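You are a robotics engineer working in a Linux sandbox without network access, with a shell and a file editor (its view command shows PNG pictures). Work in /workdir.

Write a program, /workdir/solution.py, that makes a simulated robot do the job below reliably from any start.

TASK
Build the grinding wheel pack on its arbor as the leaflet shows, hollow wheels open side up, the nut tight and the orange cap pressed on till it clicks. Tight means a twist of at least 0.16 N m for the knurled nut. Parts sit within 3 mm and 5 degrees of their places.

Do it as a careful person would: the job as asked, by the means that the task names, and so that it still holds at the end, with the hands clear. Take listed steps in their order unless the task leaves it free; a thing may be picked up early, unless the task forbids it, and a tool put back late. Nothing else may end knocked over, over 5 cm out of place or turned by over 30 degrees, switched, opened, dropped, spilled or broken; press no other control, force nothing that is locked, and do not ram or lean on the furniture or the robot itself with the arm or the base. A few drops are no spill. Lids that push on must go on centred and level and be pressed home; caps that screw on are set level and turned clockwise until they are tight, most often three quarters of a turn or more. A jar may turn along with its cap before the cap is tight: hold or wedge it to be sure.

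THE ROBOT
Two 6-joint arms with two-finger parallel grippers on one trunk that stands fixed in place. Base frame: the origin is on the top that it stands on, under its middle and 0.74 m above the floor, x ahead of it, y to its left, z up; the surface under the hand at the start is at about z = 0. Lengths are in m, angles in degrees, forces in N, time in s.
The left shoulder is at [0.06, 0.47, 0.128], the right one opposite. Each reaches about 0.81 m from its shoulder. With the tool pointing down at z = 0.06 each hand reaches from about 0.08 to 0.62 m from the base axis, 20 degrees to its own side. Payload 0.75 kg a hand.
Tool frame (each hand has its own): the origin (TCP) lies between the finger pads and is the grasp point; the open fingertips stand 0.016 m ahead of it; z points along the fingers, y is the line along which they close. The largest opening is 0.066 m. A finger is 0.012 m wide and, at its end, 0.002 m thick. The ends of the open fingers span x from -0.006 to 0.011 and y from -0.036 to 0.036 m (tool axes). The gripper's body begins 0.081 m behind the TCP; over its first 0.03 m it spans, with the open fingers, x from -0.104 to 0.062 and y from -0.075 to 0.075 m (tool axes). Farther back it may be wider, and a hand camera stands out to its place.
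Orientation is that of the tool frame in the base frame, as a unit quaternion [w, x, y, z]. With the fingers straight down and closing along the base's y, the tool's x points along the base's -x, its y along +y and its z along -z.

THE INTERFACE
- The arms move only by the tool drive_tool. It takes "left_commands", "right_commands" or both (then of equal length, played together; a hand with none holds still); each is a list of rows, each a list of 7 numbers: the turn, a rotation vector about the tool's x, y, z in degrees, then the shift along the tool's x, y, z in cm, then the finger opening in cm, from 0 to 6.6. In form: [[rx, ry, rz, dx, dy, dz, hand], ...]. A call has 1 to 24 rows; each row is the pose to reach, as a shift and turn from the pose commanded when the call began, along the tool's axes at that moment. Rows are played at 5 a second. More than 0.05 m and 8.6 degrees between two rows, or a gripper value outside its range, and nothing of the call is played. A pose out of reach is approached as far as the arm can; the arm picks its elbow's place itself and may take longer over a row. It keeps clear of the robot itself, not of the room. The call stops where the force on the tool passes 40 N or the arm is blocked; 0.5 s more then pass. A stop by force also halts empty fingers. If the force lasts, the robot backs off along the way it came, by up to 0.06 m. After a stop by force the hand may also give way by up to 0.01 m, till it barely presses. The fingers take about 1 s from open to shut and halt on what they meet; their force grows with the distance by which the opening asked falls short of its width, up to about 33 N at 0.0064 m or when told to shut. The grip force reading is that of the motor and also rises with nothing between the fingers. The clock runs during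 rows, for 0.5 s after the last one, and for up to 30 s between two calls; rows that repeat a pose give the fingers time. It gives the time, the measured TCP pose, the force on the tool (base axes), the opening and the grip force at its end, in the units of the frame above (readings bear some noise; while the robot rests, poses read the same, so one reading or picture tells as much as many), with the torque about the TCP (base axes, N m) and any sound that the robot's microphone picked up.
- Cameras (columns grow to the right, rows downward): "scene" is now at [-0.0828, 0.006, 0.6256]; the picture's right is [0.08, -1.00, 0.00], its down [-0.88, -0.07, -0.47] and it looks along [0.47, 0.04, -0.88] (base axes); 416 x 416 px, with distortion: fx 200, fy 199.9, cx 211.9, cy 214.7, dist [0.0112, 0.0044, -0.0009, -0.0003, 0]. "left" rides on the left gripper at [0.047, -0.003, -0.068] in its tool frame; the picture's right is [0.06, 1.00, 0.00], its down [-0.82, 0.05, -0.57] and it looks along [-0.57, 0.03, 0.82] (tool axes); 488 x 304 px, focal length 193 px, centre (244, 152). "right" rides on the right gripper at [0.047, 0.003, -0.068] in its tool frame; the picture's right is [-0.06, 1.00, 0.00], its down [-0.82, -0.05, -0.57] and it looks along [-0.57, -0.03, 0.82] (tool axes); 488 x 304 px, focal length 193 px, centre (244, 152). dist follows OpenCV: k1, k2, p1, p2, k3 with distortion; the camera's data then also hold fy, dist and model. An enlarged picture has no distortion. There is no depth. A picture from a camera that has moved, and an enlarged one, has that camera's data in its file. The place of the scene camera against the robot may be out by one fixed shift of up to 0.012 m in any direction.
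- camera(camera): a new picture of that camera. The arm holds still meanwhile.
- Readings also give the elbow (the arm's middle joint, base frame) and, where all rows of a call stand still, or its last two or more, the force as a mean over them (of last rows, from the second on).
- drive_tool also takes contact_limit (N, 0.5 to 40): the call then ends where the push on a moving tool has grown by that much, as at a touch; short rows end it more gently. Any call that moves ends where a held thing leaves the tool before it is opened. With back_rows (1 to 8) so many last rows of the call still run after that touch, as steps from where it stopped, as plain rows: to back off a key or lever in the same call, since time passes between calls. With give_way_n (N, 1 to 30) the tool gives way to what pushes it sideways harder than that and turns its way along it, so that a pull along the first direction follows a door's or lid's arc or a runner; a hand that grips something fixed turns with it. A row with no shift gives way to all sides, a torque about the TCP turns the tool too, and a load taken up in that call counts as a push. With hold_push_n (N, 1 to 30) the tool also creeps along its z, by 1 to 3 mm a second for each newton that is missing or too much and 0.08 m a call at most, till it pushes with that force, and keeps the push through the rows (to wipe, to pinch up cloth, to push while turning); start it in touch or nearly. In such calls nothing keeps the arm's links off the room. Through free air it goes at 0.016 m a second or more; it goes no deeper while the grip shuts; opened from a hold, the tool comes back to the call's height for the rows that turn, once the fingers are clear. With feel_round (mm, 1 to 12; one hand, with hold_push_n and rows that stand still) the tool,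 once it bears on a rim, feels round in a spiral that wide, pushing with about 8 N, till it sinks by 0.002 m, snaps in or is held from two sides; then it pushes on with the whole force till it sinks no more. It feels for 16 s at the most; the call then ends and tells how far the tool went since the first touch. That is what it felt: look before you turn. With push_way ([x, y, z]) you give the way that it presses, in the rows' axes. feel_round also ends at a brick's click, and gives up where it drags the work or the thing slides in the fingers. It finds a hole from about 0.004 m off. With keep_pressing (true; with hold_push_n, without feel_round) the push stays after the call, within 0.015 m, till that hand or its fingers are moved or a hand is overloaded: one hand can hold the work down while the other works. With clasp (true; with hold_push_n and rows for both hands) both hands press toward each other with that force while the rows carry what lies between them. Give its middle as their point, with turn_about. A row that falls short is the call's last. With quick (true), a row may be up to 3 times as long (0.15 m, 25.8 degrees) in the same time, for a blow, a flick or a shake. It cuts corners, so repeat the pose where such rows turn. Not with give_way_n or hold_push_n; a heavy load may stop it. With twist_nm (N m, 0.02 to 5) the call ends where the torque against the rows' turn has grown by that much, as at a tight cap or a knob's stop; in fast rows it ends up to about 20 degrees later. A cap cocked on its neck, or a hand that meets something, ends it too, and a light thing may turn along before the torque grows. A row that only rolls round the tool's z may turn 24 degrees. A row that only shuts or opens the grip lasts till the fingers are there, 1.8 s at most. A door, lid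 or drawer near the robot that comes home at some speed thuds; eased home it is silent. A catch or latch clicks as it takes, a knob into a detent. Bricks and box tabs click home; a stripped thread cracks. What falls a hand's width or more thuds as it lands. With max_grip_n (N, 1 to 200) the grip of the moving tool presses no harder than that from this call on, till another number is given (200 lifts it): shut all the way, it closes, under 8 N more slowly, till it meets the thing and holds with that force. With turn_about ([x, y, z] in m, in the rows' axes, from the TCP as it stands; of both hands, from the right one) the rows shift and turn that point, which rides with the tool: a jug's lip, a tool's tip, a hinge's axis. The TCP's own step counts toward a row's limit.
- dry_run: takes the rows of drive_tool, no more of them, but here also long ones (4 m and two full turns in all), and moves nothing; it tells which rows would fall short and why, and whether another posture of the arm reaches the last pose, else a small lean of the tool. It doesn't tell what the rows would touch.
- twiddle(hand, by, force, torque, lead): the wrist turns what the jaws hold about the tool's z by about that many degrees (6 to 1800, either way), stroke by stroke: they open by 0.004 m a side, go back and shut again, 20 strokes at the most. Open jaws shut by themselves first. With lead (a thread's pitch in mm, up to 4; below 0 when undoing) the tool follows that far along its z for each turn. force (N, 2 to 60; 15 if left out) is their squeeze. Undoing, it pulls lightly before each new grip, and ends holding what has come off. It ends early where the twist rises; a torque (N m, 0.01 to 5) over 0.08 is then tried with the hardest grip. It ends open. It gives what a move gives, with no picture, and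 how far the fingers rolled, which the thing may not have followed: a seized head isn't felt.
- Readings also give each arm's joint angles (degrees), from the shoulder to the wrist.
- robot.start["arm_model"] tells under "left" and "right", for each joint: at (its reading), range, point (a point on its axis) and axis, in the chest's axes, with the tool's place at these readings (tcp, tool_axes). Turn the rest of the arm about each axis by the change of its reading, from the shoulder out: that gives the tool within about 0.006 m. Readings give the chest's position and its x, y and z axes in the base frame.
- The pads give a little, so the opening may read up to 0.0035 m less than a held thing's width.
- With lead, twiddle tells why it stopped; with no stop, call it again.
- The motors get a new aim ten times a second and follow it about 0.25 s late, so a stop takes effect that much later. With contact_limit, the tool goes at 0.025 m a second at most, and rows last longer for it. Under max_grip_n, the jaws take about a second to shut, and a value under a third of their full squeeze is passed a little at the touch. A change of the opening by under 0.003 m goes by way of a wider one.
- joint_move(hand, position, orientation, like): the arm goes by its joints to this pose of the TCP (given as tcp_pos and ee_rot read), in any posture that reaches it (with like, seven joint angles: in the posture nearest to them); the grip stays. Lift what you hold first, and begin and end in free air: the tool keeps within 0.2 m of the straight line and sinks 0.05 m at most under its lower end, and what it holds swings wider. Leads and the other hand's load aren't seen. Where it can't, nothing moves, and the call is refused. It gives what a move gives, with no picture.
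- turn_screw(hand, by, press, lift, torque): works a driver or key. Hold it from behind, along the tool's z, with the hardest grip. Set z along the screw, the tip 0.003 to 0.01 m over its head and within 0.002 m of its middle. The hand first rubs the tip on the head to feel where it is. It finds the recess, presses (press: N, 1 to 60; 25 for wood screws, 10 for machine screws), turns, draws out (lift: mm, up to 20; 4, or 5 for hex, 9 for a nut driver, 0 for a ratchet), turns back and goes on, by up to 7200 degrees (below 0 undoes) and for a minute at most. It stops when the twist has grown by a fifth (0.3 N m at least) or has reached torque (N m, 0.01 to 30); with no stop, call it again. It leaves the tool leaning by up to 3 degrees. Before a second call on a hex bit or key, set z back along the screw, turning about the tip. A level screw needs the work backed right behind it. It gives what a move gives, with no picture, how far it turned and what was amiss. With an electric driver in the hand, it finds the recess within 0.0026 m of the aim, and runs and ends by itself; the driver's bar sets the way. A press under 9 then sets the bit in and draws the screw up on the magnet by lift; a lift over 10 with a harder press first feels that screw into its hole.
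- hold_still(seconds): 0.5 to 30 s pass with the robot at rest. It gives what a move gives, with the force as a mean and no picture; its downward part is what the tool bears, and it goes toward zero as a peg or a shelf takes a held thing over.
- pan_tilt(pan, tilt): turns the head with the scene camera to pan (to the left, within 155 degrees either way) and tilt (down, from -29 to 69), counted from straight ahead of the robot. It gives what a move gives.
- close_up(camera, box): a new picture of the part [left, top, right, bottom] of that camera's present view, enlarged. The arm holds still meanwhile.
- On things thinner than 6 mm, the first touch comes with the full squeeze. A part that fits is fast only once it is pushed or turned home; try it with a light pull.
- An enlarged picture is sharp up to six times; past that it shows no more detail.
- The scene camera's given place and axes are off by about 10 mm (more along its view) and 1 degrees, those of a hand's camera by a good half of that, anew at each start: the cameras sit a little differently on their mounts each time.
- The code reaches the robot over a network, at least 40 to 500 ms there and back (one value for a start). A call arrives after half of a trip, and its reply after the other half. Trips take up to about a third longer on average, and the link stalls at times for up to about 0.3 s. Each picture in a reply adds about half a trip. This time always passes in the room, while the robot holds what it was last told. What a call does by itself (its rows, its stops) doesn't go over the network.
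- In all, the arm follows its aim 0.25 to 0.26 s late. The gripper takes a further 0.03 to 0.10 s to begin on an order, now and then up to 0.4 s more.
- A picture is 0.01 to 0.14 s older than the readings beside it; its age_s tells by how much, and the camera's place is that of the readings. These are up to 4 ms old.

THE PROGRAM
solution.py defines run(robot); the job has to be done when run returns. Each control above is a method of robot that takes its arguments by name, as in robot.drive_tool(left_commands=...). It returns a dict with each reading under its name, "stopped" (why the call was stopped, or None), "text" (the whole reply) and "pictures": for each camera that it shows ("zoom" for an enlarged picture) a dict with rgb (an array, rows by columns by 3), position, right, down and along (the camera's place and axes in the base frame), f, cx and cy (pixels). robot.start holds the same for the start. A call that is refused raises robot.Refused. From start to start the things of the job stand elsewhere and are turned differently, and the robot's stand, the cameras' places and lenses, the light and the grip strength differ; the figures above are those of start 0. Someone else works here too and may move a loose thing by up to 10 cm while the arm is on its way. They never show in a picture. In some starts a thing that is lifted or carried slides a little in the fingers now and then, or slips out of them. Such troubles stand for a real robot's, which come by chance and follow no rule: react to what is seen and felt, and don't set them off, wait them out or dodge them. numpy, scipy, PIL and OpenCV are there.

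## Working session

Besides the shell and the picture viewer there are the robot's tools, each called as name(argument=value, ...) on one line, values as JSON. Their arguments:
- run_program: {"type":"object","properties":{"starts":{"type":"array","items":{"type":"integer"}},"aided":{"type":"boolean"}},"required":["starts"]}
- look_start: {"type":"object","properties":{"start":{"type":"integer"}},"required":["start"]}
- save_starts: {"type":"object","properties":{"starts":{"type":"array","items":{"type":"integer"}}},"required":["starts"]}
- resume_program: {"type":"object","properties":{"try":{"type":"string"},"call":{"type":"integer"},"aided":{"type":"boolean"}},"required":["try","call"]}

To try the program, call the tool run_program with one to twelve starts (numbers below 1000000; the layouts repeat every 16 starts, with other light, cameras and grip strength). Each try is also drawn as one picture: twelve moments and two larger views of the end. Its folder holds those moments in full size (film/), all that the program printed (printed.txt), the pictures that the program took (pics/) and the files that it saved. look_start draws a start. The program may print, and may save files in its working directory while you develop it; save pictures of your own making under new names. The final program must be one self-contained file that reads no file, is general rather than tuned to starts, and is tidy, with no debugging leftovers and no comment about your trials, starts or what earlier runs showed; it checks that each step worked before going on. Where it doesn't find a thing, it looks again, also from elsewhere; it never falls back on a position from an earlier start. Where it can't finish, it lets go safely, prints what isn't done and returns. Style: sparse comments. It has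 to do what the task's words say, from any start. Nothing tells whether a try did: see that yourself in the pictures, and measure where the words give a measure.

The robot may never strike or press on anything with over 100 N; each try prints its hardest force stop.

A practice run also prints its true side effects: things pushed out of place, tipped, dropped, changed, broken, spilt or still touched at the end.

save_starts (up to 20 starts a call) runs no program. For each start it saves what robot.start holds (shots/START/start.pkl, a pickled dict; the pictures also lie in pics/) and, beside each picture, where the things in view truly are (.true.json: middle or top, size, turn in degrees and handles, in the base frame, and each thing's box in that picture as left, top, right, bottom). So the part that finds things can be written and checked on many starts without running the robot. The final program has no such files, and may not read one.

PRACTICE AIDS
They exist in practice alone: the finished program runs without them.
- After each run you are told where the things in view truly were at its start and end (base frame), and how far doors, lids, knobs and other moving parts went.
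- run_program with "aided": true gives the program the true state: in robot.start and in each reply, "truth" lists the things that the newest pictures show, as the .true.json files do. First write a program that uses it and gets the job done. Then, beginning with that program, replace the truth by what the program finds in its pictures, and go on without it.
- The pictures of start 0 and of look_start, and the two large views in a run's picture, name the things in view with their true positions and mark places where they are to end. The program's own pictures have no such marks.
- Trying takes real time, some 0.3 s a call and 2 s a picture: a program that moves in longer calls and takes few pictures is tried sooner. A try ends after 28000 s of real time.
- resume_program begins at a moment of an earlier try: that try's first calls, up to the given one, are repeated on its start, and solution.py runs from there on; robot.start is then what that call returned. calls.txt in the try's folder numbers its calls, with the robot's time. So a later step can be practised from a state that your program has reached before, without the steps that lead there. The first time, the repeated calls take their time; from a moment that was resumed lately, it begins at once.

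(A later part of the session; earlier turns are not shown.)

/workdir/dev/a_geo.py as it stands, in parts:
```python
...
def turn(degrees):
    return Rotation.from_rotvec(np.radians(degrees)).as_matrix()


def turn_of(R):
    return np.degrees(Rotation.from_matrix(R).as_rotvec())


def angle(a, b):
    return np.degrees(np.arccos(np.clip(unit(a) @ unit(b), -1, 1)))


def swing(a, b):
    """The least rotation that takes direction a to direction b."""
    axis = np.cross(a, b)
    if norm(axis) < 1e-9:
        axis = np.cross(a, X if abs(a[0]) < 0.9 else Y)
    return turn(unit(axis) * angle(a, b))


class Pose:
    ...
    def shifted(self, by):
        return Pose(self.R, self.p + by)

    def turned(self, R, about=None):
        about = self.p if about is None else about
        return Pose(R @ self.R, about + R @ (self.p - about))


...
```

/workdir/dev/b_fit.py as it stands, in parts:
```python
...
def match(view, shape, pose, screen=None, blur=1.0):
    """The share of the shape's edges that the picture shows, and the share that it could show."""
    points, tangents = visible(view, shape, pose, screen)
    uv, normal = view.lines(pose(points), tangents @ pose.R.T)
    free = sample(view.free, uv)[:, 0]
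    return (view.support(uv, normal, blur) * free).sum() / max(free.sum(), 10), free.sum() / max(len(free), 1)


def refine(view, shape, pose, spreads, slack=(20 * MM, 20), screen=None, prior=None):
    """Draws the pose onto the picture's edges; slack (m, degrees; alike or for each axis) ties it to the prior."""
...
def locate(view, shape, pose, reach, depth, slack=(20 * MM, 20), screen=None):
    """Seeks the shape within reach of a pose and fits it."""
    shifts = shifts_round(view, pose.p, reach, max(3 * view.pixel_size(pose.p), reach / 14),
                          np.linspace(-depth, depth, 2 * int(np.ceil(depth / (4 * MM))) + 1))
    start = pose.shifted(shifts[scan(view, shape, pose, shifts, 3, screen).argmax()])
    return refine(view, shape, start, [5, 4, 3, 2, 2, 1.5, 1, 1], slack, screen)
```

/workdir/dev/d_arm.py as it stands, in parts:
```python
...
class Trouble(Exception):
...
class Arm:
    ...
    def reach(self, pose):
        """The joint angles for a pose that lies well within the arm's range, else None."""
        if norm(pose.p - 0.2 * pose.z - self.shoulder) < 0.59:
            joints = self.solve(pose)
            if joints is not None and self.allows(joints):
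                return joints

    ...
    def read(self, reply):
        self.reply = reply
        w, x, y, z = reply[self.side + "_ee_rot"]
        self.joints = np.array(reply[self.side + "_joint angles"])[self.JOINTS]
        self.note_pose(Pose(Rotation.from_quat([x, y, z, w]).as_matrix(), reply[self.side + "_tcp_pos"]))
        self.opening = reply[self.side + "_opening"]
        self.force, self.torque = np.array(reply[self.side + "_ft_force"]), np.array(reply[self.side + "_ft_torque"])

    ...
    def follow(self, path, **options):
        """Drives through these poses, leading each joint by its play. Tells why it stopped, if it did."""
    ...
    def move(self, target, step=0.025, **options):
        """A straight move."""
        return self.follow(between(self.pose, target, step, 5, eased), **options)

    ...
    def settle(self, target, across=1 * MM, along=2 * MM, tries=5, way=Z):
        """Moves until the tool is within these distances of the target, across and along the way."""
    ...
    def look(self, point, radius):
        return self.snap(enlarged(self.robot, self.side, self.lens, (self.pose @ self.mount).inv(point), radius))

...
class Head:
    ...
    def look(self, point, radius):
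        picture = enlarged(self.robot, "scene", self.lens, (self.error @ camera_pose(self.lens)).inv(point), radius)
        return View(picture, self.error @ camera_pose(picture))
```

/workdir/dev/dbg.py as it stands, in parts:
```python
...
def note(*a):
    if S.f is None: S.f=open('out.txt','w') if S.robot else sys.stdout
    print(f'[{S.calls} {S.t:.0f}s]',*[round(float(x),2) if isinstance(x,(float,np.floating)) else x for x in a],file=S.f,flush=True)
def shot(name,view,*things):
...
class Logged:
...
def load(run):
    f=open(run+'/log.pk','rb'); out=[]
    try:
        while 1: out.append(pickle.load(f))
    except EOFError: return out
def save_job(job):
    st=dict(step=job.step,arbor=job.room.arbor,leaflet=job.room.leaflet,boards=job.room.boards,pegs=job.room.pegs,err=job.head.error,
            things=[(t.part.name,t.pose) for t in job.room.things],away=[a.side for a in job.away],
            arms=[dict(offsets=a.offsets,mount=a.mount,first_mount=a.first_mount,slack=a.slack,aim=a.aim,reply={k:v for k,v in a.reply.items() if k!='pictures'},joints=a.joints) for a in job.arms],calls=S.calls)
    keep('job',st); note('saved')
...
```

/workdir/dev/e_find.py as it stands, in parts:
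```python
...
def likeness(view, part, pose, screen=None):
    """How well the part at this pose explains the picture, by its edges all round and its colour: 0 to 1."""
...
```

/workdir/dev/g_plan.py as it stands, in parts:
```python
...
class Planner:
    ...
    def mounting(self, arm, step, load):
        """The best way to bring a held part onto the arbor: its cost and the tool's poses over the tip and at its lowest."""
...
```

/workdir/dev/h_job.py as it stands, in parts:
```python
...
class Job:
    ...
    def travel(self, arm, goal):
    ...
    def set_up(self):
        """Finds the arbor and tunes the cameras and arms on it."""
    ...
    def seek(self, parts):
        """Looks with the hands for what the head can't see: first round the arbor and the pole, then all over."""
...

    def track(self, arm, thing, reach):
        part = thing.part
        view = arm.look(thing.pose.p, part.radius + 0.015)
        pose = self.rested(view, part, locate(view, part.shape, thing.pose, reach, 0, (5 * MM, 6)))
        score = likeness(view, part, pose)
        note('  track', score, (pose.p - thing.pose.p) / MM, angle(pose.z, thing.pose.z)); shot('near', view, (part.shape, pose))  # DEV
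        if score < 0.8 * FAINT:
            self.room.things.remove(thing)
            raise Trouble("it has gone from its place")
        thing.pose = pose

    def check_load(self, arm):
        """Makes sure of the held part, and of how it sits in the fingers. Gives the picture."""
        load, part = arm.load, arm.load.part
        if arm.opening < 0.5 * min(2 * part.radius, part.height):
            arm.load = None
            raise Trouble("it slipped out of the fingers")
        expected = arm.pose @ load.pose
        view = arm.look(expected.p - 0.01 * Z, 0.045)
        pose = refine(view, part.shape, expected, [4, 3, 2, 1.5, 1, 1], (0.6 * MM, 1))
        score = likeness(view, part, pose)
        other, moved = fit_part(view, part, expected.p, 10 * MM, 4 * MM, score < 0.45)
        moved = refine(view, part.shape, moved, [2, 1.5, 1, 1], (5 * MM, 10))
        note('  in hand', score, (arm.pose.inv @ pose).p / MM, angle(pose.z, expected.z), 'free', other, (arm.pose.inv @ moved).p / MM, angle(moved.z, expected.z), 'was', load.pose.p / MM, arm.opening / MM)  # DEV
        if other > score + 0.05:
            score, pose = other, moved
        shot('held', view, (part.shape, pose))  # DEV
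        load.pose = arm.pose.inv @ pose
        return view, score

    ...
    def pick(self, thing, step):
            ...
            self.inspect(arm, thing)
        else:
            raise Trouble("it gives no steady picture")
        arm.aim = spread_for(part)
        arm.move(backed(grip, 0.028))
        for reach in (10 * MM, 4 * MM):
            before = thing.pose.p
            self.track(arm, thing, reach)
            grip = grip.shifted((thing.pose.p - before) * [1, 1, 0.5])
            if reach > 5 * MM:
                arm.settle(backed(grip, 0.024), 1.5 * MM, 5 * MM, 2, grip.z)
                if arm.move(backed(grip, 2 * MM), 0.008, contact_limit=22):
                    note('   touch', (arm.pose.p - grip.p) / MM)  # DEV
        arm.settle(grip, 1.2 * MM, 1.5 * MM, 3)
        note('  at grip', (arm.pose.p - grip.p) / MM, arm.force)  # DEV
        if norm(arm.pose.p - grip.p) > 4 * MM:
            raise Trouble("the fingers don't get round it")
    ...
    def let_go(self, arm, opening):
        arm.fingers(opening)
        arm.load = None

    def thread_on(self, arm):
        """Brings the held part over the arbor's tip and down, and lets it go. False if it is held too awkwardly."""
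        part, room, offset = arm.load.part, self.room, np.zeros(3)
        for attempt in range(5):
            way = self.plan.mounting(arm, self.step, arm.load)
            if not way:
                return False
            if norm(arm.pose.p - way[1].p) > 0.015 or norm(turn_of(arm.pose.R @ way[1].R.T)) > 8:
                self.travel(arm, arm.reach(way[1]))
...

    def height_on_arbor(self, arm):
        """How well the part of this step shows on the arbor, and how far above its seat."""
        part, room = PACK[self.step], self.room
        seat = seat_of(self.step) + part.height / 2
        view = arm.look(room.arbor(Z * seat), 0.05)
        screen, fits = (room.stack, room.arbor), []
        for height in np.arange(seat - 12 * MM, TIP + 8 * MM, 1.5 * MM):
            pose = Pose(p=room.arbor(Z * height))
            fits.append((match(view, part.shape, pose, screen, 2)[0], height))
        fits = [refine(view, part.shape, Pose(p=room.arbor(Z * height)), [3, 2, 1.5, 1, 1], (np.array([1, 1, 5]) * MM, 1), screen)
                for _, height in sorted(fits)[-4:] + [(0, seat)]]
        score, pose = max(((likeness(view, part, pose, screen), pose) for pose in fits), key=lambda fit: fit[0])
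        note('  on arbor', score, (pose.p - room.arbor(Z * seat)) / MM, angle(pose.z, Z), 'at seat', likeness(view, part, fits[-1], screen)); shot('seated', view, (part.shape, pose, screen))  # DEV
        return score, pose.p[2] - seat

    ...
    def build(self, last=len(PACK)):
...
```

```bash
cd /workdir; cat dev/e_find.py dev/f_room.py
```

```text
from d_arm import *  # DEV

FLAT = (np.array([20, 20, 0.1]) * MM, [0.05, 0.05, 10])
GOLDEN = np.arange(150) + 0.5
AXES = np.c_[np.sqrt(1 - (1 - GOLDEN / 75) ** 2)[:, None] * np.c_[np.cos(2.4 * GOLDEN), np.sin(2.4 * GOLDEN)], 1 - GOLDEN / 75]


SURE, FAINT = 0.52, 0.3


def on_table(point):
    return -0.085 < point[0] < 0.62 and abs(point[1]) < 0.56


def grid(*lines):
    return np.stack(np.meshgrid(*lines), -1).reshape(-1, len(lines))


def search(view, shape, poses, shifts, blur):
    """These poses, each under its best shift, the best first."""
    scans = [(scan(view, shape, pose, shifts, blur), pose) for pose in poses]
    return [pose.shifted(shifts[scores.argmax()]) for scores, pose in sorted(scans, key=lambda s: -s[0].max())]


def find_leaflet(view):
    poses = [Pose(turn(Z * yaw), [0.42, y, 0]) for yaw in np.arange(-24, 25, 2) for y in (-0.1, 0.1)]
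    shifts = grid(np.arange(-0.16, 0.16, 0.006), np.arange(-0.1, 0.1, 0.006), [0])
    fits = [refine(view, LEAFLET, pose, [3, 2, 2, 1.5, 1], (FLAT[0] + 3 * MM, np.add(FLAT[1], 1)))
            for pose in search(view, LEAFLET, poses, shifts, 2)[:5]]
    return max(fits, key=lambda pose: match(view, LEAFLET, pose)[0])


def find_boards(view):
    spots = view.on_level(np.argwhere(view.free >= 0)[:, ::-1] + 0.5, 0.01).reshape(*view.free.shape, 3)
    wood = np.uint8(view.tint("wood") * (abs(spots[..., 1]) < 0.5) * (abs(spots[..., 0] - 0.25) < 0.3))
    wood = cv2.morphologyEx(cv2.morphologyEx(wood, cv2.MORPH_OPEN, np.ones((5, 5))), cv2.MORPH_CLOSE, np.ones((5, 5)))
    count, labels = cv2.connectedComponents(wood)
    boards = []
    for label in range(1, count):
        middle, size, yaw = cv2.minAreaRect(np.float32(spots[labels == label][:, :2]))
        if max(size) > 0.17 and min(size) > 0.1:
            pose = Pose(turn(Z * (yaw + 90 * (size[0] > size[1]))), [*middle, 0])
            boards.append(refine(view, BOARD, pose, [4, 3, 2, 1.5, 1], FLAT))
    return boards


def find_arbor(view, shape, guess, reach, depth, tilt, yaw):
    """The match and pose of the arbor, sought so many degrees round a guess."""
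    middle = guess(Z * 0.04)
    turns = grid(*(np.linspace(-limit, limit, 2 * int(np.ceil(limit / 4)) + 1) for limit in (tilt, tilt, yaw)))
    shifts = shifts_round(view, middle, reach, max(3 * view.pixel_size(middle), reach / 14),
                          np.linspace(-depth, depth, 2 * int(np.ceil(depth / (8 * MM))) + 1))
    poses = search(view, shape, [guess.turned(R, middle) for R in turn(turns)], shifts, 3)[:5]
    fits = [refine(view, shape, pose, [5, 4, 3, 3, 2, 2, 1.5, 1, 1]) for pose in poses]
    return max(((match(view, shape, pose)[0], pose) for pose in fits), key=lambda fit: fit[0])


def spots_of(view, part):
    """Round things of a part's colour in a picture, as (appeal, pixel)."""
    radius = part.radius / view.pixel_size(view.on_level(view.size / 2, 0.01))
    field = view.field(1.0) * view.free[..., None]
    roundness = cv2.GaussianBlur(norm(field, axis=2), (0, 0), 0.7 * radius) \
        - norm(cv2.GaussianBlur(field, (0, 0), 0.7 * radius), axis=2)
    tinted = cv2.GaussianBlur(view.tint(part.colour) * view.free, (0, 0), 0.7 * radius)
    appeal = roundness * radius * tinted * view.free
    spots = []
    while len(spots) < 12 and appeal.max() > 0.08:
        spots.append((appeal.max(), np.array(np.unravel_index(appeal.argmax(), appeal.shape)[::-1])))
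        cv2.circle(appeal, tuple(map(int, spots[-1][1])), int(1.5 * radius), 0, -1)
    return spots


def likeness(view, part, pose, screen=None):
    """How well the part at this pose explains the picture, by its edges all round and its colour: 0 to 1."""
    points, tangents = visible(view, part.shape, pose, screen)
    uv, normal = view.lines(pose(points), tangents @ pose.R.T)
    free = sample(view.free, uv)[:, 0]
    inside = view.silhouette(pose(part.hull)) & (view.free > 0)
    if inside.sum() < 30 or free.sum() < 0.3 * len(free) + 10:
        return 0
    support = view.support(uv, normal, 1.0) * free
    sector = np.int32((np.arctan2(*(uv - view.project(pose.p)).T) + np.pi) * 4 / np.pi) % 8
    shares = np.sort((np.bincount(sector, support, 8) + 0.5) / (np.bincount(sector, free, 8) + 1.5))
    edges = (support.sum() / free.sum() + shares[:3].mean()) / 2
    edges *= min(free.sum() / len(part.shape.edges(np.array([0.1, 0, 0.2]))[0]) / 0.8, 1) ** 0.4
    tint = view.tint(part.colour)
    colour = min(tint[inside].mean() / 0.45, 1)
    if part.colour != "steel":
        around = view.silhouette(pose(part.hull), 0.3 * part.radius / view.pixel_size(pose.p) + 2) & (view.free > 0)
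        colour *= tint[inside].sum() / max(tint[around].sum(), 1)
    ends = np.stack([view.project(pose(points + way * 1.8 * MM * tangents)) for way in (1, -1)], 1)
    drawn = cv2.polylines(np.zeros(inside.shape, np.uint8), np.int32(ends * 8 - 4), False, 1, 3, shift=3) > 0
    strength = norm(view.field(1.0)[inside], axis=1) * np.minimum(view.strength[inside] / (4 * view.floor), 1)
    return edges * colour * (strength[drawn[inside]].sum() / max(strength.sum(), 1e-6)) ** 0.3


def fit_part(view, part, point, reach, depth=0.0, tilted=True):
    """The likeness and pose of a part that lies within reach of a point."""
    size = view.pixel_size(point)
    blur = int(np.clip(round(part.radius / size / 11), 2, 5))
    slack = (max(depth, 2 * MM) * 2, 20)
    shifts = shifts_round(view, point, reach, max(blur * size * 1.2, reach / 12),
                          np.linspace(-depth, depth, 2 * int(np.ceil(depth / (8 * MM))) + 1))
    poses = search(view, part.shape, [upright(point, way * Z) for way in ((1, -1) if part.hollow else (1,))], shifts, blur)
    if tilted:
        axes = AXES if part.hollow else AXES[:len(AXES) // 2]
        shifts = shifts_round(view, point, reach, max(blur * size * 1.2, reach / 8))
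        poses += search(view, part.shape, [upright(point, axis) for axis in axes], shifts, blur)[:8]
    fits = [refine(view, part.shape, pose, [1.5 * blur, blur, blur, 2, 1.5, 1, 1], slack) for pose in poses]
    return max(((likeness(view, part, pose), pose) for pose in fits), key=lambda fit: fit[0])


def overlap(part, point, other, place):
    return norm((point - place)[:2]) < 0.7 * (part.radius + other.radius)


def find_parts(views, parts):
    """What these views show of the parts, as (likeness, part, pose), the likeliest first and one to a place."""
    spots = []
    for part in {*parts, PEG}:
        seen = [(appeal * min(1, (view.size / 2 - abs(uv - view.size / 2)).min() / 50), view, view.on_level(uv, 0.016))
                for view in views for appeal, uv in spots_of(view, part)]
        own = []
        for _, view, point in sorted(seen, key=lambda spot: -spot[0]):
            if on_table(point) and all(norm(point - other) > part.radius for _, _, other in own):
                own.append((part, view, point))
        spots += own[:30 if part.colour == "steel" else 4]
    fits = [(*fit_part(view, part, point, 0.6 * part.radius + 3 * MM, 0, False), part) for part, view, point in spots]
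    for part in set(parts):
        taken = [(kind, pose.p) for score, pose, kind in fits if score > (0.4 if kind is PEG else SURE)]
        if part.hollow or sum(kind is part for kind, _ in taken) < parts.count(part):
            open_spots = [(view, point) for kind, view, point in spots if kind is part
                          and not any(other is not part and overlap(part, point, other, at) for other, at in taken)]
            fits += [(*fit_part(view, part, point, 0.6 * part.radius + 3 * MM), part) for view, point in open_spots[:8]]
    kept = []
    for score, pose, part in sorted(fits, key=lambda fit: -fit[0]):
        if score > FAINT and not any(overlap(part, pose.p, other, place.p) for _, other, place in kept):
            kept.append((score, part, pose))
    return [fit for fit in kept if fit[1] is not PEG]
from e_find import *  # DEV


def box_skin(low, high):
    points = grid(*(np.linspace(a, b, (b - a) // 16 + 2) for a, b in zip(low, high)))
    return points[((points == low) | (points == high)).any(1)] * MM


def box_gap(points, low, high):
    return norm(points - np.clip(points, np.multiply(low, MM), np.multiply(high, MM)), axis=1)


def drum(radius, low, high):
    return np.vstack([circle(radius, 16) + Z * z for z in (low, high)]) * MM


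HAND = np.vstack([box_skin((-41, -75, -106), (37, 75, -81)), box_skin((-116, -28, -140), (-41, 28, -98)),
                  box_skin((36, -13, -90), (64, 13, -64)), box_skin((-41, -25, -175), (24, 25, -106))])
POLE = Shape([(0, 0), (30, 0), (30, 600), (0, 600)]), upright(np.zeros(3), np.array([-0.14, 0, 0.6]))
FOOT = Shape([(0, 0), (55, 0), (55, 14), (35, 14), (35, 50), (0, 50)]), Pose()
BASES = [(Shape([(0, 0), (108, 0), (108, 20), (78, 20), (78, 190), (0, 190)]), Pose(p=[0.06, y, 0])) for y in (0.47, -0.47)]


class Thing:
    """A part and its pose: in the room, or in the tool's frame while a hand holds it."""

    def __init__(self, part, pose):
        self.part, self.pose = part, pose


class Room:
    """What stands where."""

    def __init__(self):
        self.arbor = self.leaflet = None
        self.stack, self.boards, self.pegs, self.things = Arbor(0), [], [], []

    def floor_gaps(self, points):
        gaps = [points[:, 2]] + [box_gap(board.inv(points), (-75, -115, -9), (75, 115, 10)) for board in self.boards]
        if self.arbor:
            gaps.append(box_gap(self.arbor.inv(points), (-45, -50, -9), (45, 50, 11)))
        return np.min(gaps + [PEG.shape.distance(points - peg + 3 * MM * Z) for peg in self.pegs], 0)

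    def side_gaps(self, points, skip=None):
        bodies = [POLE, FOOT, *BASES] + [(thing.part.shape, thing.pose) for thing in self.things if thing is not skip]
        if self.arbor:
            bodies.append((self.stack, self.arbor))
        gaps = [shape.distance(pose.inv(points)) for shape, pose in bodies]
        if self.leaflet:
            local = self.leaflet.inv(points)
            front = local @ unit(np.array([-265, 0, 152]))
            gaps.append(np.maximum(front, box_gap(local, (0, -210, 0), (193, 210, 265))) - 8 * MM)
        return np.min(gaps, 0)

    def gaps(self, arm, joints, opening, load=None, skip=None):
        """How far the arm keeps from the floor, and from all that stands on it."""
        tool, _, places = arm.chain(joints)
        slim = [finger_points(opening, 1), finger_points(opening, -1)] + ([load.pose(load.part.hull)] if load else [])
        slim, links = tool(np.vstack(slim)), np.linspace(0, 1, 7)[:, None]
        links = np.vstack([places[4] + 0.03 * tool.z * links[::3], places[4] + (places[2] - places[4]) * links])
        points = np.vstack([slim, tool(HAND), links])
        padding = np.repeat([0, 4 * MM, 45 * MM], [len(slim), len(HAND), len(links)])
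        return (self.floor_gaps(points) - padding).min(), (self.side_gaps(points, skip) - padding).min()

    def support(self, point):
        """The height of what lies under a point."""
        if any(norm((point - peg)[:2]) < 8 * MM for peg in self.pegs):
            return 18 * MM
        return 10 * MM if self.floor_gaps(np.array([[*point[:2], 5 * MM]]))[0] < 1e-6 else 0.0

    def in_sight(self, eye, point, radius):
        """Whether a thing at this point shows clear of the arbor."""
        share = np.linspace(0.05, 1, 40)[:, None]
        return (self.stack.distance(self.arbor.inv(point + (eye - point) * share)) > 0.6 * radius * (1 - share[:, 0])).all()

    def blank(self, view):
        """Rules out what shows the leaflet, the arbor or the robot."""
        hulls = [self.leaflet(LEAFLET.corners), POLE[1](drum(24, 0, 450)), drum(55, 0, 10)]
        hulls += [pose(drum(*size)) for _, pose in BASES for size in ((110, 0, 20), (78, 0, 170))]
        hulls += [self.arbor(drum(o[:, 0].max(), o[:, 1].min(), o[:, 1].max())) for o in self.stack.outlines[1:]]
        hulls += [self.arbor(drum(22, 31, 44)), self.arbor(drum(10, 44, 168))]
        for hull in hulls:
            ahead = view.pose.inv(hull)[:, 2] > 0.02
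            if ahead.sum() > 2:
                view.free[view.silhouette(hull[ahead], 2)] = 0
        return view
```

```bash
cd /workdir; cat dev/g_plan.py; ls runs | tail -8; cat tmp/mk.py
```

```text
from f_room import *  # DEV

PAD = np.array([3, 0, 9]) * MM  # the middle of the finger pads, in the tool frame
STANDOFF = 0.07
HOVER = 12 * MM


def spread_for(part):
    return min(2 * part.radius + 14 * MM, OPEN)


def tilt_of(part, axis):
    tilt = angle(axis, Z)
    return tilt if part.hollow else min(tilt, 180 - tilt)


def backed(pose, distance):
    return pose.shifted(-distance * pose.z)


class Planner:
    """Chooses grasps, ways onto the arbor, resting places and routes."""

    def __init__(self, room, arms):
        self.room, self.arms, self.known = room, arms, {}

    def free(self, arm, pose, opening, margin, load=None, skip=None):
        """The joint angles for a pose that is in reach and clear of everything, else None."""
        joints = arm.reach(pose)
        if joints is not None and min(self.room.gaps(arm, joints, opening, load, skip)) > margin:
            return joints

    def route(self, arm, goal):
        """Postures that lead to the goal, with the arm raised on the way as far as need be."""
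        def gap(joints):
            return min(self.room.gaps(arm, joints, max(arm.opening, 0.02), arm.load))

        start, up = arm.posture, -np.eye(6)[1]
        ends = [(arm.chain(joints)[0].p, gap(joints)) for joints in (start, goal)]
        legs = {}

        def leg(first, last):
            key = (*first, *last)
            if key not in legs:
                legs[key] = arm.arc(first, last) if abs(first - last).max() > 0.01 else []
                for joints in legs[key]:
                    at = arm.chain(joints)[0].p
                    needed = min([20 * MM] + [own - 1.5 * MM + 0.12 * norm(at - end) for end, own in ends])
                    if joints[1] < arm.limits[1, 0] + 5 or gap(joints) < needed:
                        legs[key] = None
                        break
            return legs[key]

        lifts = sorted(grid([0, 6, 12, 20, 30, 45], [0, 6, 12, 20, 30, 45]).tolist(), key=sum)
        for fold in (0, 25):
            for first, last in lifts:
                tuck = fold * (np.eye(6)[2] + up)
                stops = [start, start + first * up + tuck, goal + last * up + tuck, goal]
                if all(leg(a, b) is not None for a, b in ((stops[0], stops[1]), (stops[2], stops[3]), (stops[1], stops[2]))):
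                    return [joints for a, b in zip(stops, stops[1:]) for joints in leg(a, b)]
        raise Trouble("there is no free way")

    def mounting(self, arm, step, load):
        """The best way to bring a held part onto the arbor: its cost and the tool's poses over the tip and at its lowest."""
        part, room = load.part, self.room
        axis = load.pose.z if part.hollow or load.pose.z[2] < 0 else -load.pose.z
        if angle(axis, -Z) > 62:
            return None
        level = swing(DOWN @ axis, Z) @ DOWN
        stack, opening = Arbor.after(step), 2 * part.radius + 5 * MM
        fingers = np.vstack([finger_points(opening, 1), finger_points(opening, -1)])
        fingers, hand = ((points - load.pose.p) @ level.T for points in (fingers, HAND))
        low = top = TIP + part.height / 2 + HOVER
        while low > seat_of(step) + part.height / 2 and stack.distance(fingers + Z * (low - MM)).min() > 2.5 * MM \
                and (stack.distance(hand + Z * (low - MM)).min() > 7 * MM and hand[:, 2].min() + low > 0.04):
            low -= MM
        if low + part.height / 2 > TIP and part is not CAP:
            return None
        options = []
        for yaw in arm.heading(room.arbor.p) + np.arange(-180, 180, 20):
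            R = turn(Z * yaw) @ level
            poses = [Pose(R, room.arbor(Z * height) - R @ load.pose.p) for height in (top, low)]
            joints = [arm.reach(poses[0])]
            joints += [None if joints[0] is None else arm.reach(poses[1])]
            if joints[1] is not None and abs(joints[0] - joints[1]).max() < 40:
                options.append((max(map(arm.strain, joints)), poses, joints))
        for cost, poses, joints in sorted(options, key=lambda option: option[0]):
            if min(room.gaps(arm, joints[0], opening)) > 0 and room.gaps(arm, joints[1], opening)[1] > 0:
                return (cost + 0.03 * (low - seat_of(step) - part.height / 2) / MM, *poses)

    def sequel(self, arm, step, lean):
        """What it will cost to go on with a part that is gripped at this lean to its axis."""
        part = PACK[step]
        if not part.hollow and abs(lean) > 90:
            lean = (lean + 360) % 360 - 180
        if (arm, step, lean) not in self.known:
            way = self.mounting(arm, step, Thing(part, Pose(facing_down(0, lean).T, PAD)))
            self.known[arm, step, lean] = way[0] if way else 20 if abs(lean) < 60 else 35 if abs(lean) < 145 else np.inf
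        return self.known[arm, step, lean]

    def grasp(self, thing, step, near=None):
        """The best grasp of a thing: its cost, the arm and the tool's pose. An arm that is near keeps its posture if it can."""
        part, axis = thing.part, thing.pose.z
        axis = axis if part.hollow or axis[2] > 0 else -axis
        frame = turn(Z * np.degrees(np.arctan2(axis[1], axis[0]))) @ turn(Y * angle(axis, Z))
        wide = part.outline[part.outline[:, 0] == part.shape.radius, 1] * MM
        waist = thing.pose.p + axis * (wide.min() if part.hollow and part is not CAP else 0)
        options = []
        for arm in self.arms:
            for spin, lean in grid(np.arange(0, 360, 15), np.arange(-180, 180, 7.5)):
                R = frame @ facing_down(spin, lean)
                if R[2, 2] < -0.62 and abs(R[2, 1]) < 0.42:
                    cost = self.sequel(arm, step, lean) + 0.03 * angle(R[:, 2], -Z) + 12 * abs(R[2, 1])
                    cost += 5 * norm(waist - arm.shoulder) + (lean < 0)
                    if near:
                        cost += 0.04 * norm(turn_of(R @ arm.pose.R.T)) if arm is near else 6
                    options.append((cost, arm, Pose(R, waist - R @ PAD)))
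        best = np.inf, None, None
        for cost, arm, tool in sorted(options, key=lambda option: option[0]):
            if cost >= best[0]:
                break
            joints = arm.reach(tool)
            if joints is not None and cost + arm.strain(joints) < best[0]:
                extra, tool = self.fitted(arm, thing, tool, waist)
                if cost + arm.strain(joints) + extra < best[0]:
                    best = cost + arm.strain(joints) + extra, arm, tool
        return best if best[1] else None

    def fitted(self, arm, thing, tool, waist):
        """Raises a grasp till the fingers clear the floor; with what that and the things around it cost."""
        part, room = thing.part, self.room
        fingers = np.vstack([finger_points(opening, side) for side in (1, -1)
                             for opening in np.linspace(2 * part.radius, spread_for(part), 3)])
        most = 3 * MM if part.hollow and part is not CAP else part.height / 2 + 1 * MM
        lifts = [lift for lift in np.arange(0, most, 0.5 * MM) if room.floor_gaps(tool(fingers) + Z * lift).min() > 2.5 * MM]
        if not lifts:
            return np.inf, None
        tool, gaps = tool.shifted(Z * lifts[0]), []
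        for distance in (0, 0.025, STANDOFF):
            joints = arm.reach(backed(tool, distance))
            floor, side = (0, 0) if joints is None else room.gaps(arm, joints, spread_for(part), skip=thing)
            if floor < 2 * MM or side < 2.5 * MM:
                return np.inf, None
            gaps.append(side)
        hidden = not room.in_sight((backed(tool, STANDOFF) @ arm.mount).p, waist, part.radius)
        return 0.6 * lifts[0] / MM + 0.4 * max(18 - min(gaps) / MM, 0) + 15 * hidden, tool

    def resting(self, arm, step):
        """The tool's pose for setting the held part down on free table, as near upright as it can be put."""
        part, room, load = arm.load.part, self.room, arm.load
        tilts = {lean: tilt_of(part, facing_down(0, lean) @ load.pose.z) for lean in np.arange(-40, 46, 2.5)}
        standing = min(tilts.values()) < 22
        leans = sorted(tilts, key=lambda lean: abs(tilts[lean] - (0 if standing else 88)) + 0.2 * abs(lean))[:4:3]
        spots = grid(np.arange(-0.01, 0.5, 0.025), np.arange(-0.42, 0.43, 0.025), [5 * MM])
        room_at = room.side_gaps(spots)
        for board in room.boards:
            room_at = np.minimum(room_at, box_gap(board.inv(spots), (-75, -115, 0), (75, 115, 10)))
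        room_at = np.minimum(room_at, norm((spots - room.arbor.p)[:, :2], axis=1) - 0.09)
        cost = norm(spots - arm.pose.p, axis=1) * 0.3 + abs(norm(spots - arm.shoulder, axis=1) - 0.38) - 3 * np.minimum(room_at, 0.09)
        for spot in spots[[i for i in np.argsort(cost) if room_at[i] > part.radius + 20 * MM][:25]]:
            for lean, yaw in grid(leans, arm.heading(spot) + np.array([0, 45, -45, 90, -90, 135, -135])):
                R = facing_down(yaw, lean)
                lowest = (load.pose(part.hull) @ R.T)[:, 2].min()
                tool = Pose(R, [*(spot - R @ load.pose.p)[:2], 1.5 * MM - lowest])
                if self.free(arm, tool, spread_for(part), 1 * MM) is None \
                        or self.free(arm, tool.shifted(0.04 * Z), spread_for(part), 10 * MM, load) is None:
                    continue
                axis = (tool @ load.pose).z
                lying = upright([*spot[:2], part.radius], axis * [1, 1, 0])
                if standing or self.grasp(Thing(part, lying), step):
                    return tool
        raise Trouble("there is no place to set it down")

    def vantage(self, point, radius):
        """An arm and its posture for a look at a point."""
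        for height, lean in ((0.12, 0), (0.12, 20), (0.16, 20), (0.2, 20), (0.14, 35), (0.2, 35)):
            for arm in sorted(self.arms, key=lambda arm: norm(point - arm.shoulder)):
                for yaw in arm.heading(point) + np.array([0, 40, -40, 80, -80, 120, -120]):
                    tool = backed(Pose(facing_down(yaw, lean), point), height)
                    joints = self.free(arm, tool, OPEN, 15 * MM)
                    if joints is not None and self.room.in_sight((tool @ arm.mount).p, point, radius):
                        return arm, joints
012_start5
012_start6
012_start8
012_start9
013_start1
014_start1
015_start6
016_start6
import sys, cv2, numpy as np
def mont(files,out,cols=3,scale=1.0,label=True):
    ims=[cv2.imread(f) if isinstance(f,str) else f for f in files]
    h=max(i.shape[0] for i in ims); w=max(i.shape[1] for i in ims)
    h=int(h*scale);w=int(w*scale)
    rows=(len(ims)+cols-1)//cols
    M=np.zeros((rows*h,cols*w,3),np.uint8)
    for k,i in enumerate(ims):
        i=cv2.resize(i,None,fx=scale,fy=scale,interpolation=cv2.INTER_CUBIC if scale>1 else cv2.INTER_AREA)[:h,:w]
        if label and isinstance(files[k],str): cv2.putText(i,files[k].split('/')[-1][:-4],(3,14),0,0.45,(0,0,255),1)
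        M[(k//cols)*h:(k//cols)*h+i.shape[0],(k%cols)*w:(k%cols)*w+i.shape[1]]=i
    cv2.imwrite(out,M)
if __name__=='__main__':
    mont(sys.argv[4:],sys.argv[1],int(sys.argv[2]),float(sys.argv[3]))
```

```bash
cd /workdir
ls runs/016_start6/dbg; head -c 5000 runs/016_start6/out.txt; python3 tmp/mk.py tmp/m.png 2 0.7 runs/016_start6/dbg/*far* runs/016_start6/dbg/*near* runs/016_start6/dbg/*held*
```

```text
0008_arbor.jpg
0010_arbor.jpg
0013_arbor.jpg
0016_arbor.jpg
0018_arbor.jpg
0021_arbor.jpg
0037_far.jpg
0039_near.jpg
0041_near.jpg
0045_held.jpg
0052_held.jpg
[2 3s] mount left [-1.3 -6.7 -2.2] [ 0.3 -0.2  0.2] 0.92
[4 5s] mount right [1.2 5.5 4.9] [-0.5  0.  -0.2] 0.89
[6 5s] scene arbor 0.58 [249.8  40.8   6.5] [-0.9  0.9  0.4]
[8 9s]   sighting left 0.64 [274.4  37.2   1.3] [ 0.8 -1.7 -1.7]
[8 9s] calibrated [265.2  32.7   0.4] [-0.1  0.1  0.   1.7 -0.2  2.1  0.1 -0.  -0.  -0.   0.   0. ] [-0.  0. -0.  0. -0.  0.  0.  0. -0. -0. -0.  0.] worst 0.1
[10 13s]   sighting left 0.59 [263.4  31.4   1.6] [-0.4 -0.1  0.3]
[10 13s] calibrated [268.2  36.5   0.3] [-0.7  0.1  0.1  1.7  0.1  1.4  0.2 -0.2 -0.   0.4 -0.1  0.1] [-0.  0.  0.  0. -0.  0.  0.  0. -0. -0. -0.  0.] worst 1.01
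[13 19s]   sighting left 0.65 [268.8  37.4  -0.6] [ 0.  -0.   0.3]
[13 19s] calibrated [266.9  36.8   0.3] [-0.6 -0.   0.2  1.7  0.1  1.6  0.2 -0.1 -0.   0.7 -0.2  0. ] [ 0. -0. -0. -0.  0.  0.  0.  0.  0.  0. -0. -0.] worst 1.38
[16 27s]   sighting right 0.59 [268.6  38.1  -0.2] [-0.9 -0.1  0.8]
[16 27s] calibrated [269.8  40.6   0.5] [-1.1 -0.4  0.7  1.7  0.   1.2  0.2 -0.2 -0.   0.8 -0.1  0.1] [-0.3 -0.1  0.2  0.3 -0.3  0.1 -0.1 -0.5  0.   0.1 -0.   0.1] worst 1.01
[18 31s]   sighting right 0.59 [272.1  37.1  -0.8] [-0.6 -0.3  0.4]
[18 31s] calibrated [269.1  41.8   0.4] [-1.1 -0.6  1.1  1.7 -0.   1.1  0.2 -0.2 -0.   0.8 -0.   0.1] [-0.  -0.1  0.1  0.1 -0.7  0.6 -0.3  0.   0.   0.5 -0.   0.1] worst 1.12
[21 37s]   sighting right 0.64 [268.8  42.1   0.6] [-0.1 -0.2  0.2]
[21 37s] calibrated [268.7  41.9   0.4] [-1.  -0.7  1.1  1.7 -0.   1.1  0.2 -0.2 -0.   0.8  0.   0.1] [-0.1 -0.   0.1  0.2 -0.7  0.5 -0.3 -0.1  0.   1.   0.1  0.1] worst 0.8
[23 42s] leaflet [473.4  17.8   0.3] 0.82 boards [array([236.1, 270.6,   0. ]), array([ 200.8, -168. ,    0. ])] 11
[35 42s]   found cup wheel 0.67 [367.   12.6  12.4] 0.39
[35 42s]   found dish wheel 0.64 [407.4 281.2  12.6] 1.19
[35 42s]   found short spacer 0.63 [288.2 355.3  14.7] 1.09
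[35 42s]   found long spacer 0.61 [384.2 166.4  13.7] 0.94
[35 42s]   found short spacer 0.6 [ 247.  -169.    14.9] 0.84
[35 42s]   found orange cap 0.57 [376.1 -61.4  15.8] 1.76
[35 42s]   found pointed wheel 0.57 [282.8 273.9  15.8] 0.56
[35 42s]   found back flange 0.56 [161.4 -92.4  15.9] 1.85
[35 42s]   found flat wheel 0.56 [197.  197.2  16.7] 0.84
[35 42s]   found clamp collar 0.55 [201.8 278.   15.4] 1.05
[35 42s]   found knurled nut 0.41 [ 111.8 -196.2   16.3] 1.25
[35 42s]   grasp 7.61 right lean 13.22 15.0 [ 80.8  13.8 113.2 -15.9  48.1  75.6]
[37 61s]   inspect back flange 0.5 rival 0.11 [-3.   1.1  4.5] 0.83
[37 61s]   grasp 4.83 right lean 14.98 15.0 [ 82.   12.8 114.7 -18.   46.4  71.9]
[39 62s]   track 0.31 [-0.7 -0.3 -0. ] 0.02
[41 64s]   track 0.29 [-0.1 -0.1 -0. ] 0.03
[41 64s]   at grip [1.  0.2 0.8] [-0.1 -0.8  2.2]
[42 66s]   shut 40.2 [5.3 1.1 8.6]
[45 68s]   in hand 0.29 [ 4.6 -0.1  8.6] 0.58 free 0.47 [ 3.   0.2 11.4] 1.14 was [5.3 0.  8.6] 40.2
[47 73s]    settle [ 1.5  0.4 -2.6] [-0.1 -0.2  0.1] [ 4.5 12.8  2.5]
[48 73s]    settle [ 0.5 -1.2  2.3] [ 0.3 -0.1 -0.1] [ 2.6  4.7 -0.7]
[49 74s]    settle [-1.  -0.7 -4. ] [-0.3  0.5 -0.1] [ -4.8 -10.2  -5.8]
[50 75s]    settle [ 1.2 -0.5 -0.9] [-0.3 -0.  -0.1] [ -3.7 -11.1  -4.2]
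[51 76s]    settle [-1.8  0.6  1.9] [ 0.4 -0.1  0.1] [ 5.4 12.   2.5]
[52 76s]   in hand 0.49 [ 3.4 -0.  11.1] 0.15 free 0.5 [ 3.1  0.1 11.3] 1.66 was [ 3.   0.2 11.4] 40.2
[53 77s]    settle [ 0.5 -0.9  1.8] [ 0.2 -0.2  0.1] [-3.3 -6.2 -2. ]
[54 77s]    settle [ 0.3 -0.8 -2.4] [-0.7  0.2  0.2] [ -4.2 -10.6  -4.8]
[55 78s]    settle [1.4 0.  0.8] [ 0.5 -0.2 -0.1] [ 5.  10.2  3.4]
[56 79s]    settle [-1.  -1.3 -0.3] [-0.2  0.  -0.1] [-3.7 -9.7 -4.3]
[57 80s]    settle [ 0.5 -0.1 -0.4] [-0.3  0.1 -0.3] [ -4.3 -10.1  -4.3]
[59 82s]    settle [ 0.7  0.2 -1.8] [ 0.4 -0.1 -0. ] [ 4.6 12.3  0.6]
[60 82s]    settle [-0.4 -1.3 -0.8] [-0.2  0.2 -0.1] [-3.8 -9.6 -2.8]
[61 83s]    settle [ 0.1 -0.2  0.5] [-0.1  0.1  0.1] [-4.2 -9.9 -3.1]
[61 83s] start [  0.1  -0.2 139.5] [-0.1  0.1] [-4.2 -9.9 -3.1] [ 0.9  0.2 -0.4] 
[62 84s] step [  0.4   0.4 138.7] [-0.1  0.1] [-3.  -7.8 -1.8] [-0.4  0.6 -0.3] 
[63 84s] step [  0.2   1.5 138.7] [ 0.  -0.1] [-1.4 -5.4 -0.8] [-0.3  0.7  0. ] 
[64 85s] step [  0.5   1.6 138.5] [ 0.1 -0.2] [ 1.  -0.3  2.3] [-1.3  1.  -0.3] 
[65 86s] step [  1.    1.5 136.5] [ 0.1 -0.2] [-0.9 -1.8  2.4] [-1.3  0.3 -0.4] 
[66 87s] step [  0.9   1.6 135.6] [ 0.1 -0.2] [ 0.  -0.3  4. ] [-1.3  0.7 -0.4] 
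[67 88s] step [  0.8   1.5 133.4] [ 0.1 -0.2] [-0.1 -1.6  3.8] [-1.6  0.9 -0.5] 
[68 88s] step [  0.8   1.5 133. ] [ 0.1 -0.2] [-0.8 -1.6  6.9] [-2.2  0.9 -0.6] 
[69 89s] step [  0.9   1.6 132.6] [ 0.1 -0.2] [ 0.3 -1.2 10. ] [-2.7  1.3 -0.5] 
[71 91s]    settle [ 0.1 -0.5 -0.7] [ 0.1  0.2 -0.1] [-1.3  0.1 -3.6]
[71 91s]   start [  1.3  -0.1 138.3] [0.1 0.2] [-1.3  0.1 -3.6] [ 0.4 -0.1 -0.9] 
[72 94s] plain [  0.9   0.6 130.7] [ 0.9 -0.4] [-0.7 -0.3 13.2] [-2.9  2.1 -0.7] 
[74 95s]    settle [0.2 0.  2.3] [-0.1 -0.   0.2] [ 2.2  2.7 -2.8]
[75 96s]    settle [ 1.  -0.1  0.6] [ 0.3 -0.3 -0.2] [5.3 9.7 0.5]
[76 97s]    settle
```

View /workdir/tmp/m.png

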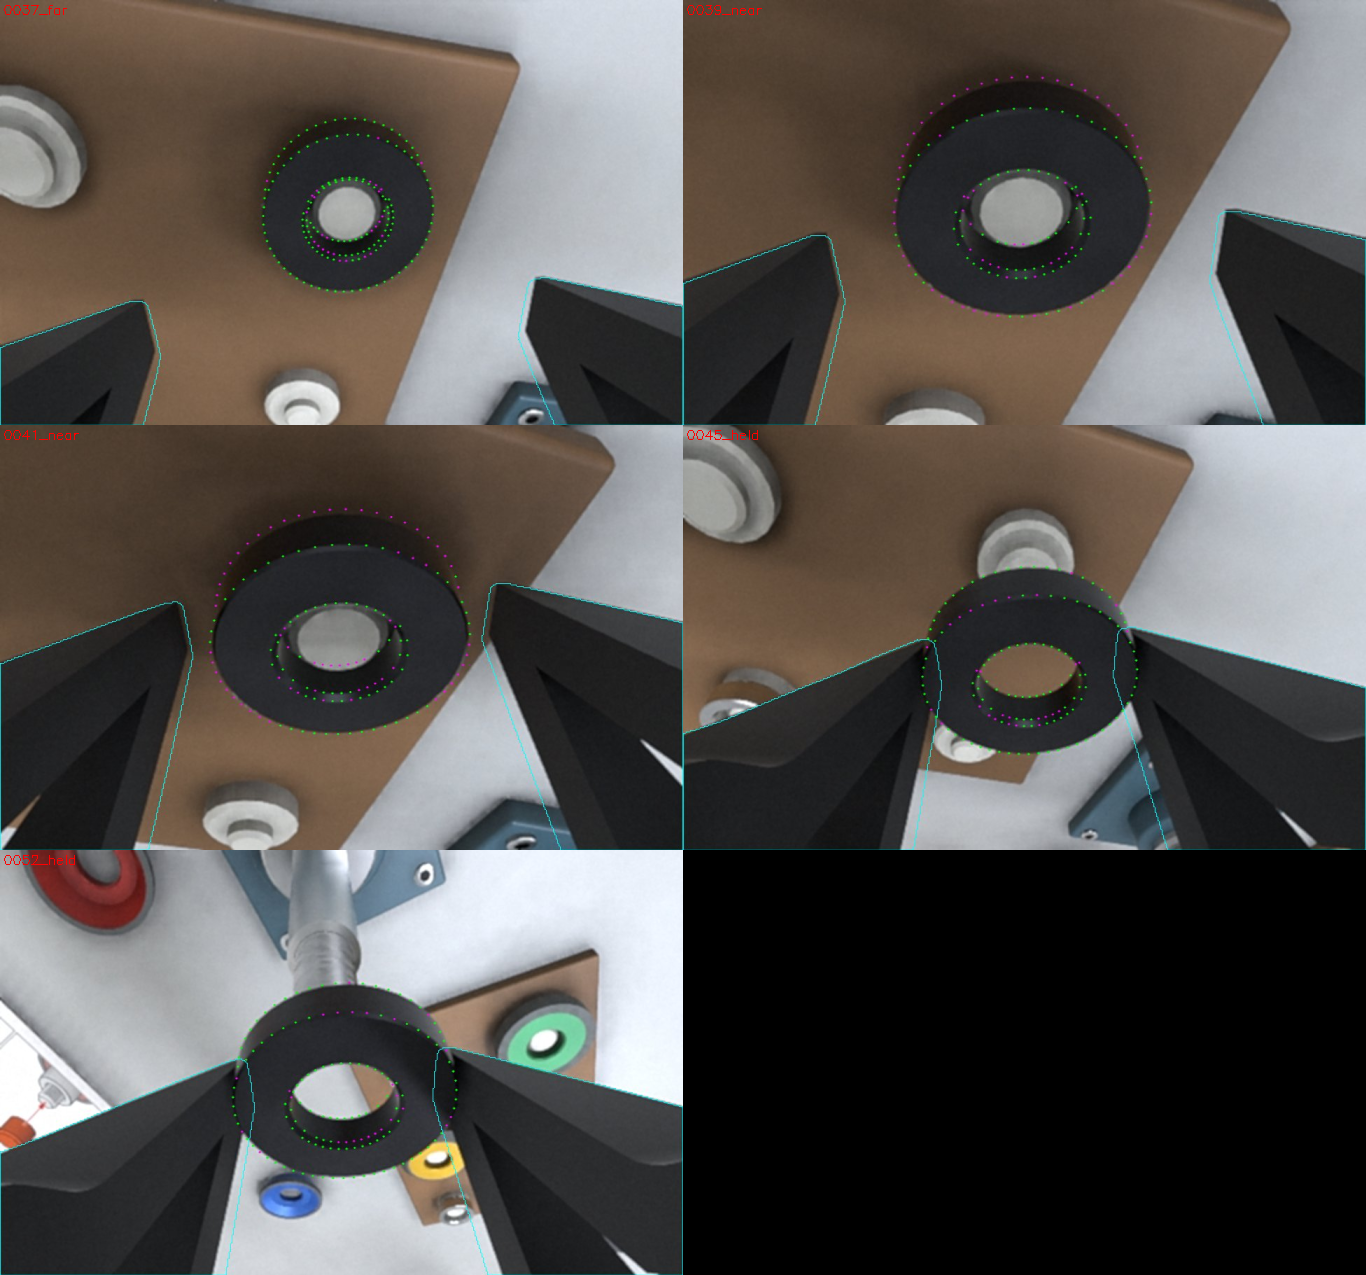

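```bash
cd /workdir; python3 - <<'E'
import re
s=open('dev/h_job.py').read()
old=s[s.index("    def track(self"):s.index("    def check_load")]
new='''    def track(self, arm, thing, reach):
        """Follows a thing from close by, where its size also tells how far off it is."""
        part = thing.part
        view = arm.look(thing.pose.p, part.radius + 0.015)
        level = abs(thing.pose.z[2]) > 0.999
        pose = locate(view, part.shape, thing.pose, reach, 4 * MM, (4 * MM, 0.7 if level else 6))
        score = likeness(view, part, pose)
        note('  track', score, (pose.p - thing.pose.p) / MM, angle(pose.z, thing.pose.z)); shot('near', view, (part.shape, pose))  # DEV
        if score < 0.8 * FAINT:
            self.room.things.remove(thing)
            raise Trouble("it has gone from its place")
        thing.pose = Pose(thing.pose.R, pose.p) if level else pose

'''
s=s.replace(old,new)
s=s.replace("grip = grip.shifted((thing.pose.p - before) * [1, 1, 0.5])","grip = grip.shifted(thing.pose.p - before)")
old=s[s.index("    def thread_on"):s.index("    def height_on_arbor")]
new='''    def line_up(self, arm):
        """Brings the held part over the arbor's tip. Gives the tool's pose there, and the lowest its foot may go."""
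        part, room = arm.load.part, self.room
        for _ in range(4):
            way = self.plan.mounting(arm, self.step, arm.load)
            if not way:
                return None
            if norm(arm.pose.p - way[1].p) > 0.015 or norm(turn_of(arm.pose.R @ way[1].R.T)) > 8:
                self.travel(arm, arm.reach(way[1]))
            view, score = self.check_load(arm)
            held = arm.pose @ arm.load.pose
            seen = refine(view, room.stack, room.arbor, [4, 3, 2, 1.5, 1, 1], (np.array([3, 3, 1]) * MM, 0.2), (part.shape, held))
            offset = (seen(Z * TIP) - room.arbor(Z * TIP)) * [1, 1, 0]
            note('  arbor offset', offset / MM, match(view, room.stack, seen, (part.shape, held))); shot('over', view, (room.stack, seen, (part.shape, held)))  # DEV
            lean = swing(held.z * np.sign(held.z[2]), Z)
            top = arm.pose.turned(lean, held.p).shifted(room.arbor(Z * (TIP + part.height / 2 + 6 * MM)) + offset - held.p)
            if norm(turn_of(lean)) < 8 and norm((top.p - arm.pose.p)[:2]) < 8 * MM:
                arm.settle(top, 1.2 * MM, 3 * MM, 4)
                note('  over tip', (arm.pose.p - top.p) / MM, arm.force)  # DEV
                return top, (way[2] @ arm.load.pose).p[2] - part.height / 2
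        raise Trouble("it doesn't keep still in the fingers")

    def wriggle(self, arm, tool, axis, depth):
        """Goes down so far below a pose while twisting to and fro about the axis, as over a step in the shaft."""
        drops = np.arange((tool.p - arm.pose.p)[2] + 1.2 * MM, depth + 1.2 * MM, 1.2 * MM)
        return arm.follow((tool.shifted(-Z * drop).turned(turn(Z * 8 * np.sin(i * np.pi / 4)), axis)
                           for i, drop in enumerate(drops, 1)), contact_limit=18)

    def thread_on(self, arm):
        """Lowers the held part onto the arbor and lets it go. False if it is held too awkwardly."""
        part = arm.load.part

        def foot():
            return (arm.pose @ arm.load.pose).p[2] - part.height / 2

        def lower(height, twisting=False):
            depth = TIP + 6 * MM - height
            for _ in range(3):
                if foot() > height + 2.5 * MM and arm.opening > part.radius:
                    if twisting:
                        self.wriggle(arm, top, (top @ arm.load.pose).p, depth)
                    else:
                        arm.move(top.shifted(-Z * depth), 0.008, contact_limit=18)
                    note('  lowered', twisting, height / MM, foot() / MM, (arm.pose.p - top.p)[:2] / MM, arm.force, arm.opening / MM)  # DEV

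        for _ in range(4):
            place = self.line_up(arm)
            if not place:
                return False
            top, lowest = place
            lower(max(lowest, TIP - 14 * MM), part is NUT)
            if foot() < TIP - 6 * MM or arm.opening < part.radius:
                lower(max(lowest, SHOULDER + 6 * MM), part is NUT)
                lower(max(lowest, SHOULDER - 14 * MM), True)
                if foot() < SHOULDER - 7 * MM:
                    lower(lowest)
                self.let_go(arm, 2 * part.radius + 5 * MM)
                return True
            arm.move(top.shifted(6 * MM * Z))
        raise Trouble("it doesn't go over the arbor's tip")

'''
s=s.replace(old,new)
open('dev/h_job.py','w').write(s)
E
cat > solution.py <<'E'
import sys; sys.path.insert(0,'/workdir/dev')
from h_job import *
from dbg import Logged, save_job
def run(robot):
    job=Job(Logged(robot)); job.set_up(); job.seek(PACK); job.build(9); save_job(job); job.build(10); save_job(job)
E
```

```text
(no output)
```

run_program(starts=[6])

```text
start 6: the program ran to its end; ended at 429 s after 288 calls; force stops 0; side effects: none; picture: runs/017_start6/film.png
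truly, at the start (base frame, m): back flange middle [0.157, -0.093, 0.023], turned -87.0 degrees; flat grinding wheel middle [0.194, 0.194, 0.023], turned -93.0 degrees; short spacer middle [0.283, 0.349, 0.023], turned -93.0 degrees; pointed grinding wheel middle [0.279, 0.269, 0.023], turned -93.0 degrees; long spacer middle [0.386, 0.165, 0.01], turned -102.0 degrees; dish grinding wheel middle [0.411, 0.281, 0.007], turned 148.0 degrees; short spacer middle [0.24, -0.169, 0.023], turned -87.0 degrees; cup grinding wheel middle [0.367, 0.01, 0.01], turned 89.0 degrees; clamp collar middle [0.199, 0.274, 0.023], turned -93.0 degrees; knurled nut middle [0.111, -0.2, 0.01], turned 12.0 degrees; thread cap middle [0.379, -0.065, 0.008], turned -60.0 degrees; peg board middle [0.239, 0.272, 0.012], turned -93.0 degrees; work shorts middle [0.139, -0.702, 0.032], its own corners (two of the hem, then the upper outer ends) [[0.095, -0.694, 0.001], [0.105, -0.807, 0.001], [0.214, -0.816, 0.006], [0.235, -0.695, 0.002]], the middle of its top edge [0.172, -0.777, 0.001], 19% lying open; wheel pack leaflet middle [0.567, 0.01, 0.133], turned -93.0 degrees; peg board middle [0.2, -0.171, 0.012], turned -87.0 degrees
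truly, at the end (base frame, m): flat grinding wheel middle [0.267, 0.04, 0.058], turned -78.0 degrees; short spacer middle [0.267, 0.04, 0.068], turned 161.0 degrees; pointed grinding wheel middle [0.267, 0.04, 0.078], turned -128.0 degrees; long spacer middle [0.267, 0.04, 0.093], turned -122.0 degrees; dish grinding wheel middle [0.267, 0.04, 0.109], turned 83.0 degrees; short spacer middle [0.267, 0.04, 0.115], turned -101.0 degrees; cup grinding wheel middle [0.267, 0.04, 0.13], turned 19.0 degrees; clamp collar middle [0.267, 0.04, 0.133], turned -60.0 degrees; knurled nut middle [0.267, 0.04, 0.157], turned -118.0 degrees; thread cap middle [0.379, -0.065, 0.008], turned -60.0 degrees; peg board middle [0.238, 0.272, 0.012], turned -93.0 degrees; peg board middle [0.199, -0.171, 0.012], turned -87.0 degrees; wheel pack leaflet middle [0.567, 0.01, 0.133], turned -93.0 degrees; shipping label middle [0.425, 0.805, 0.075], turned -90.0 degrees; label feeder middle [0.451, 0.805, 0.038], turned -90.0 degrees
```

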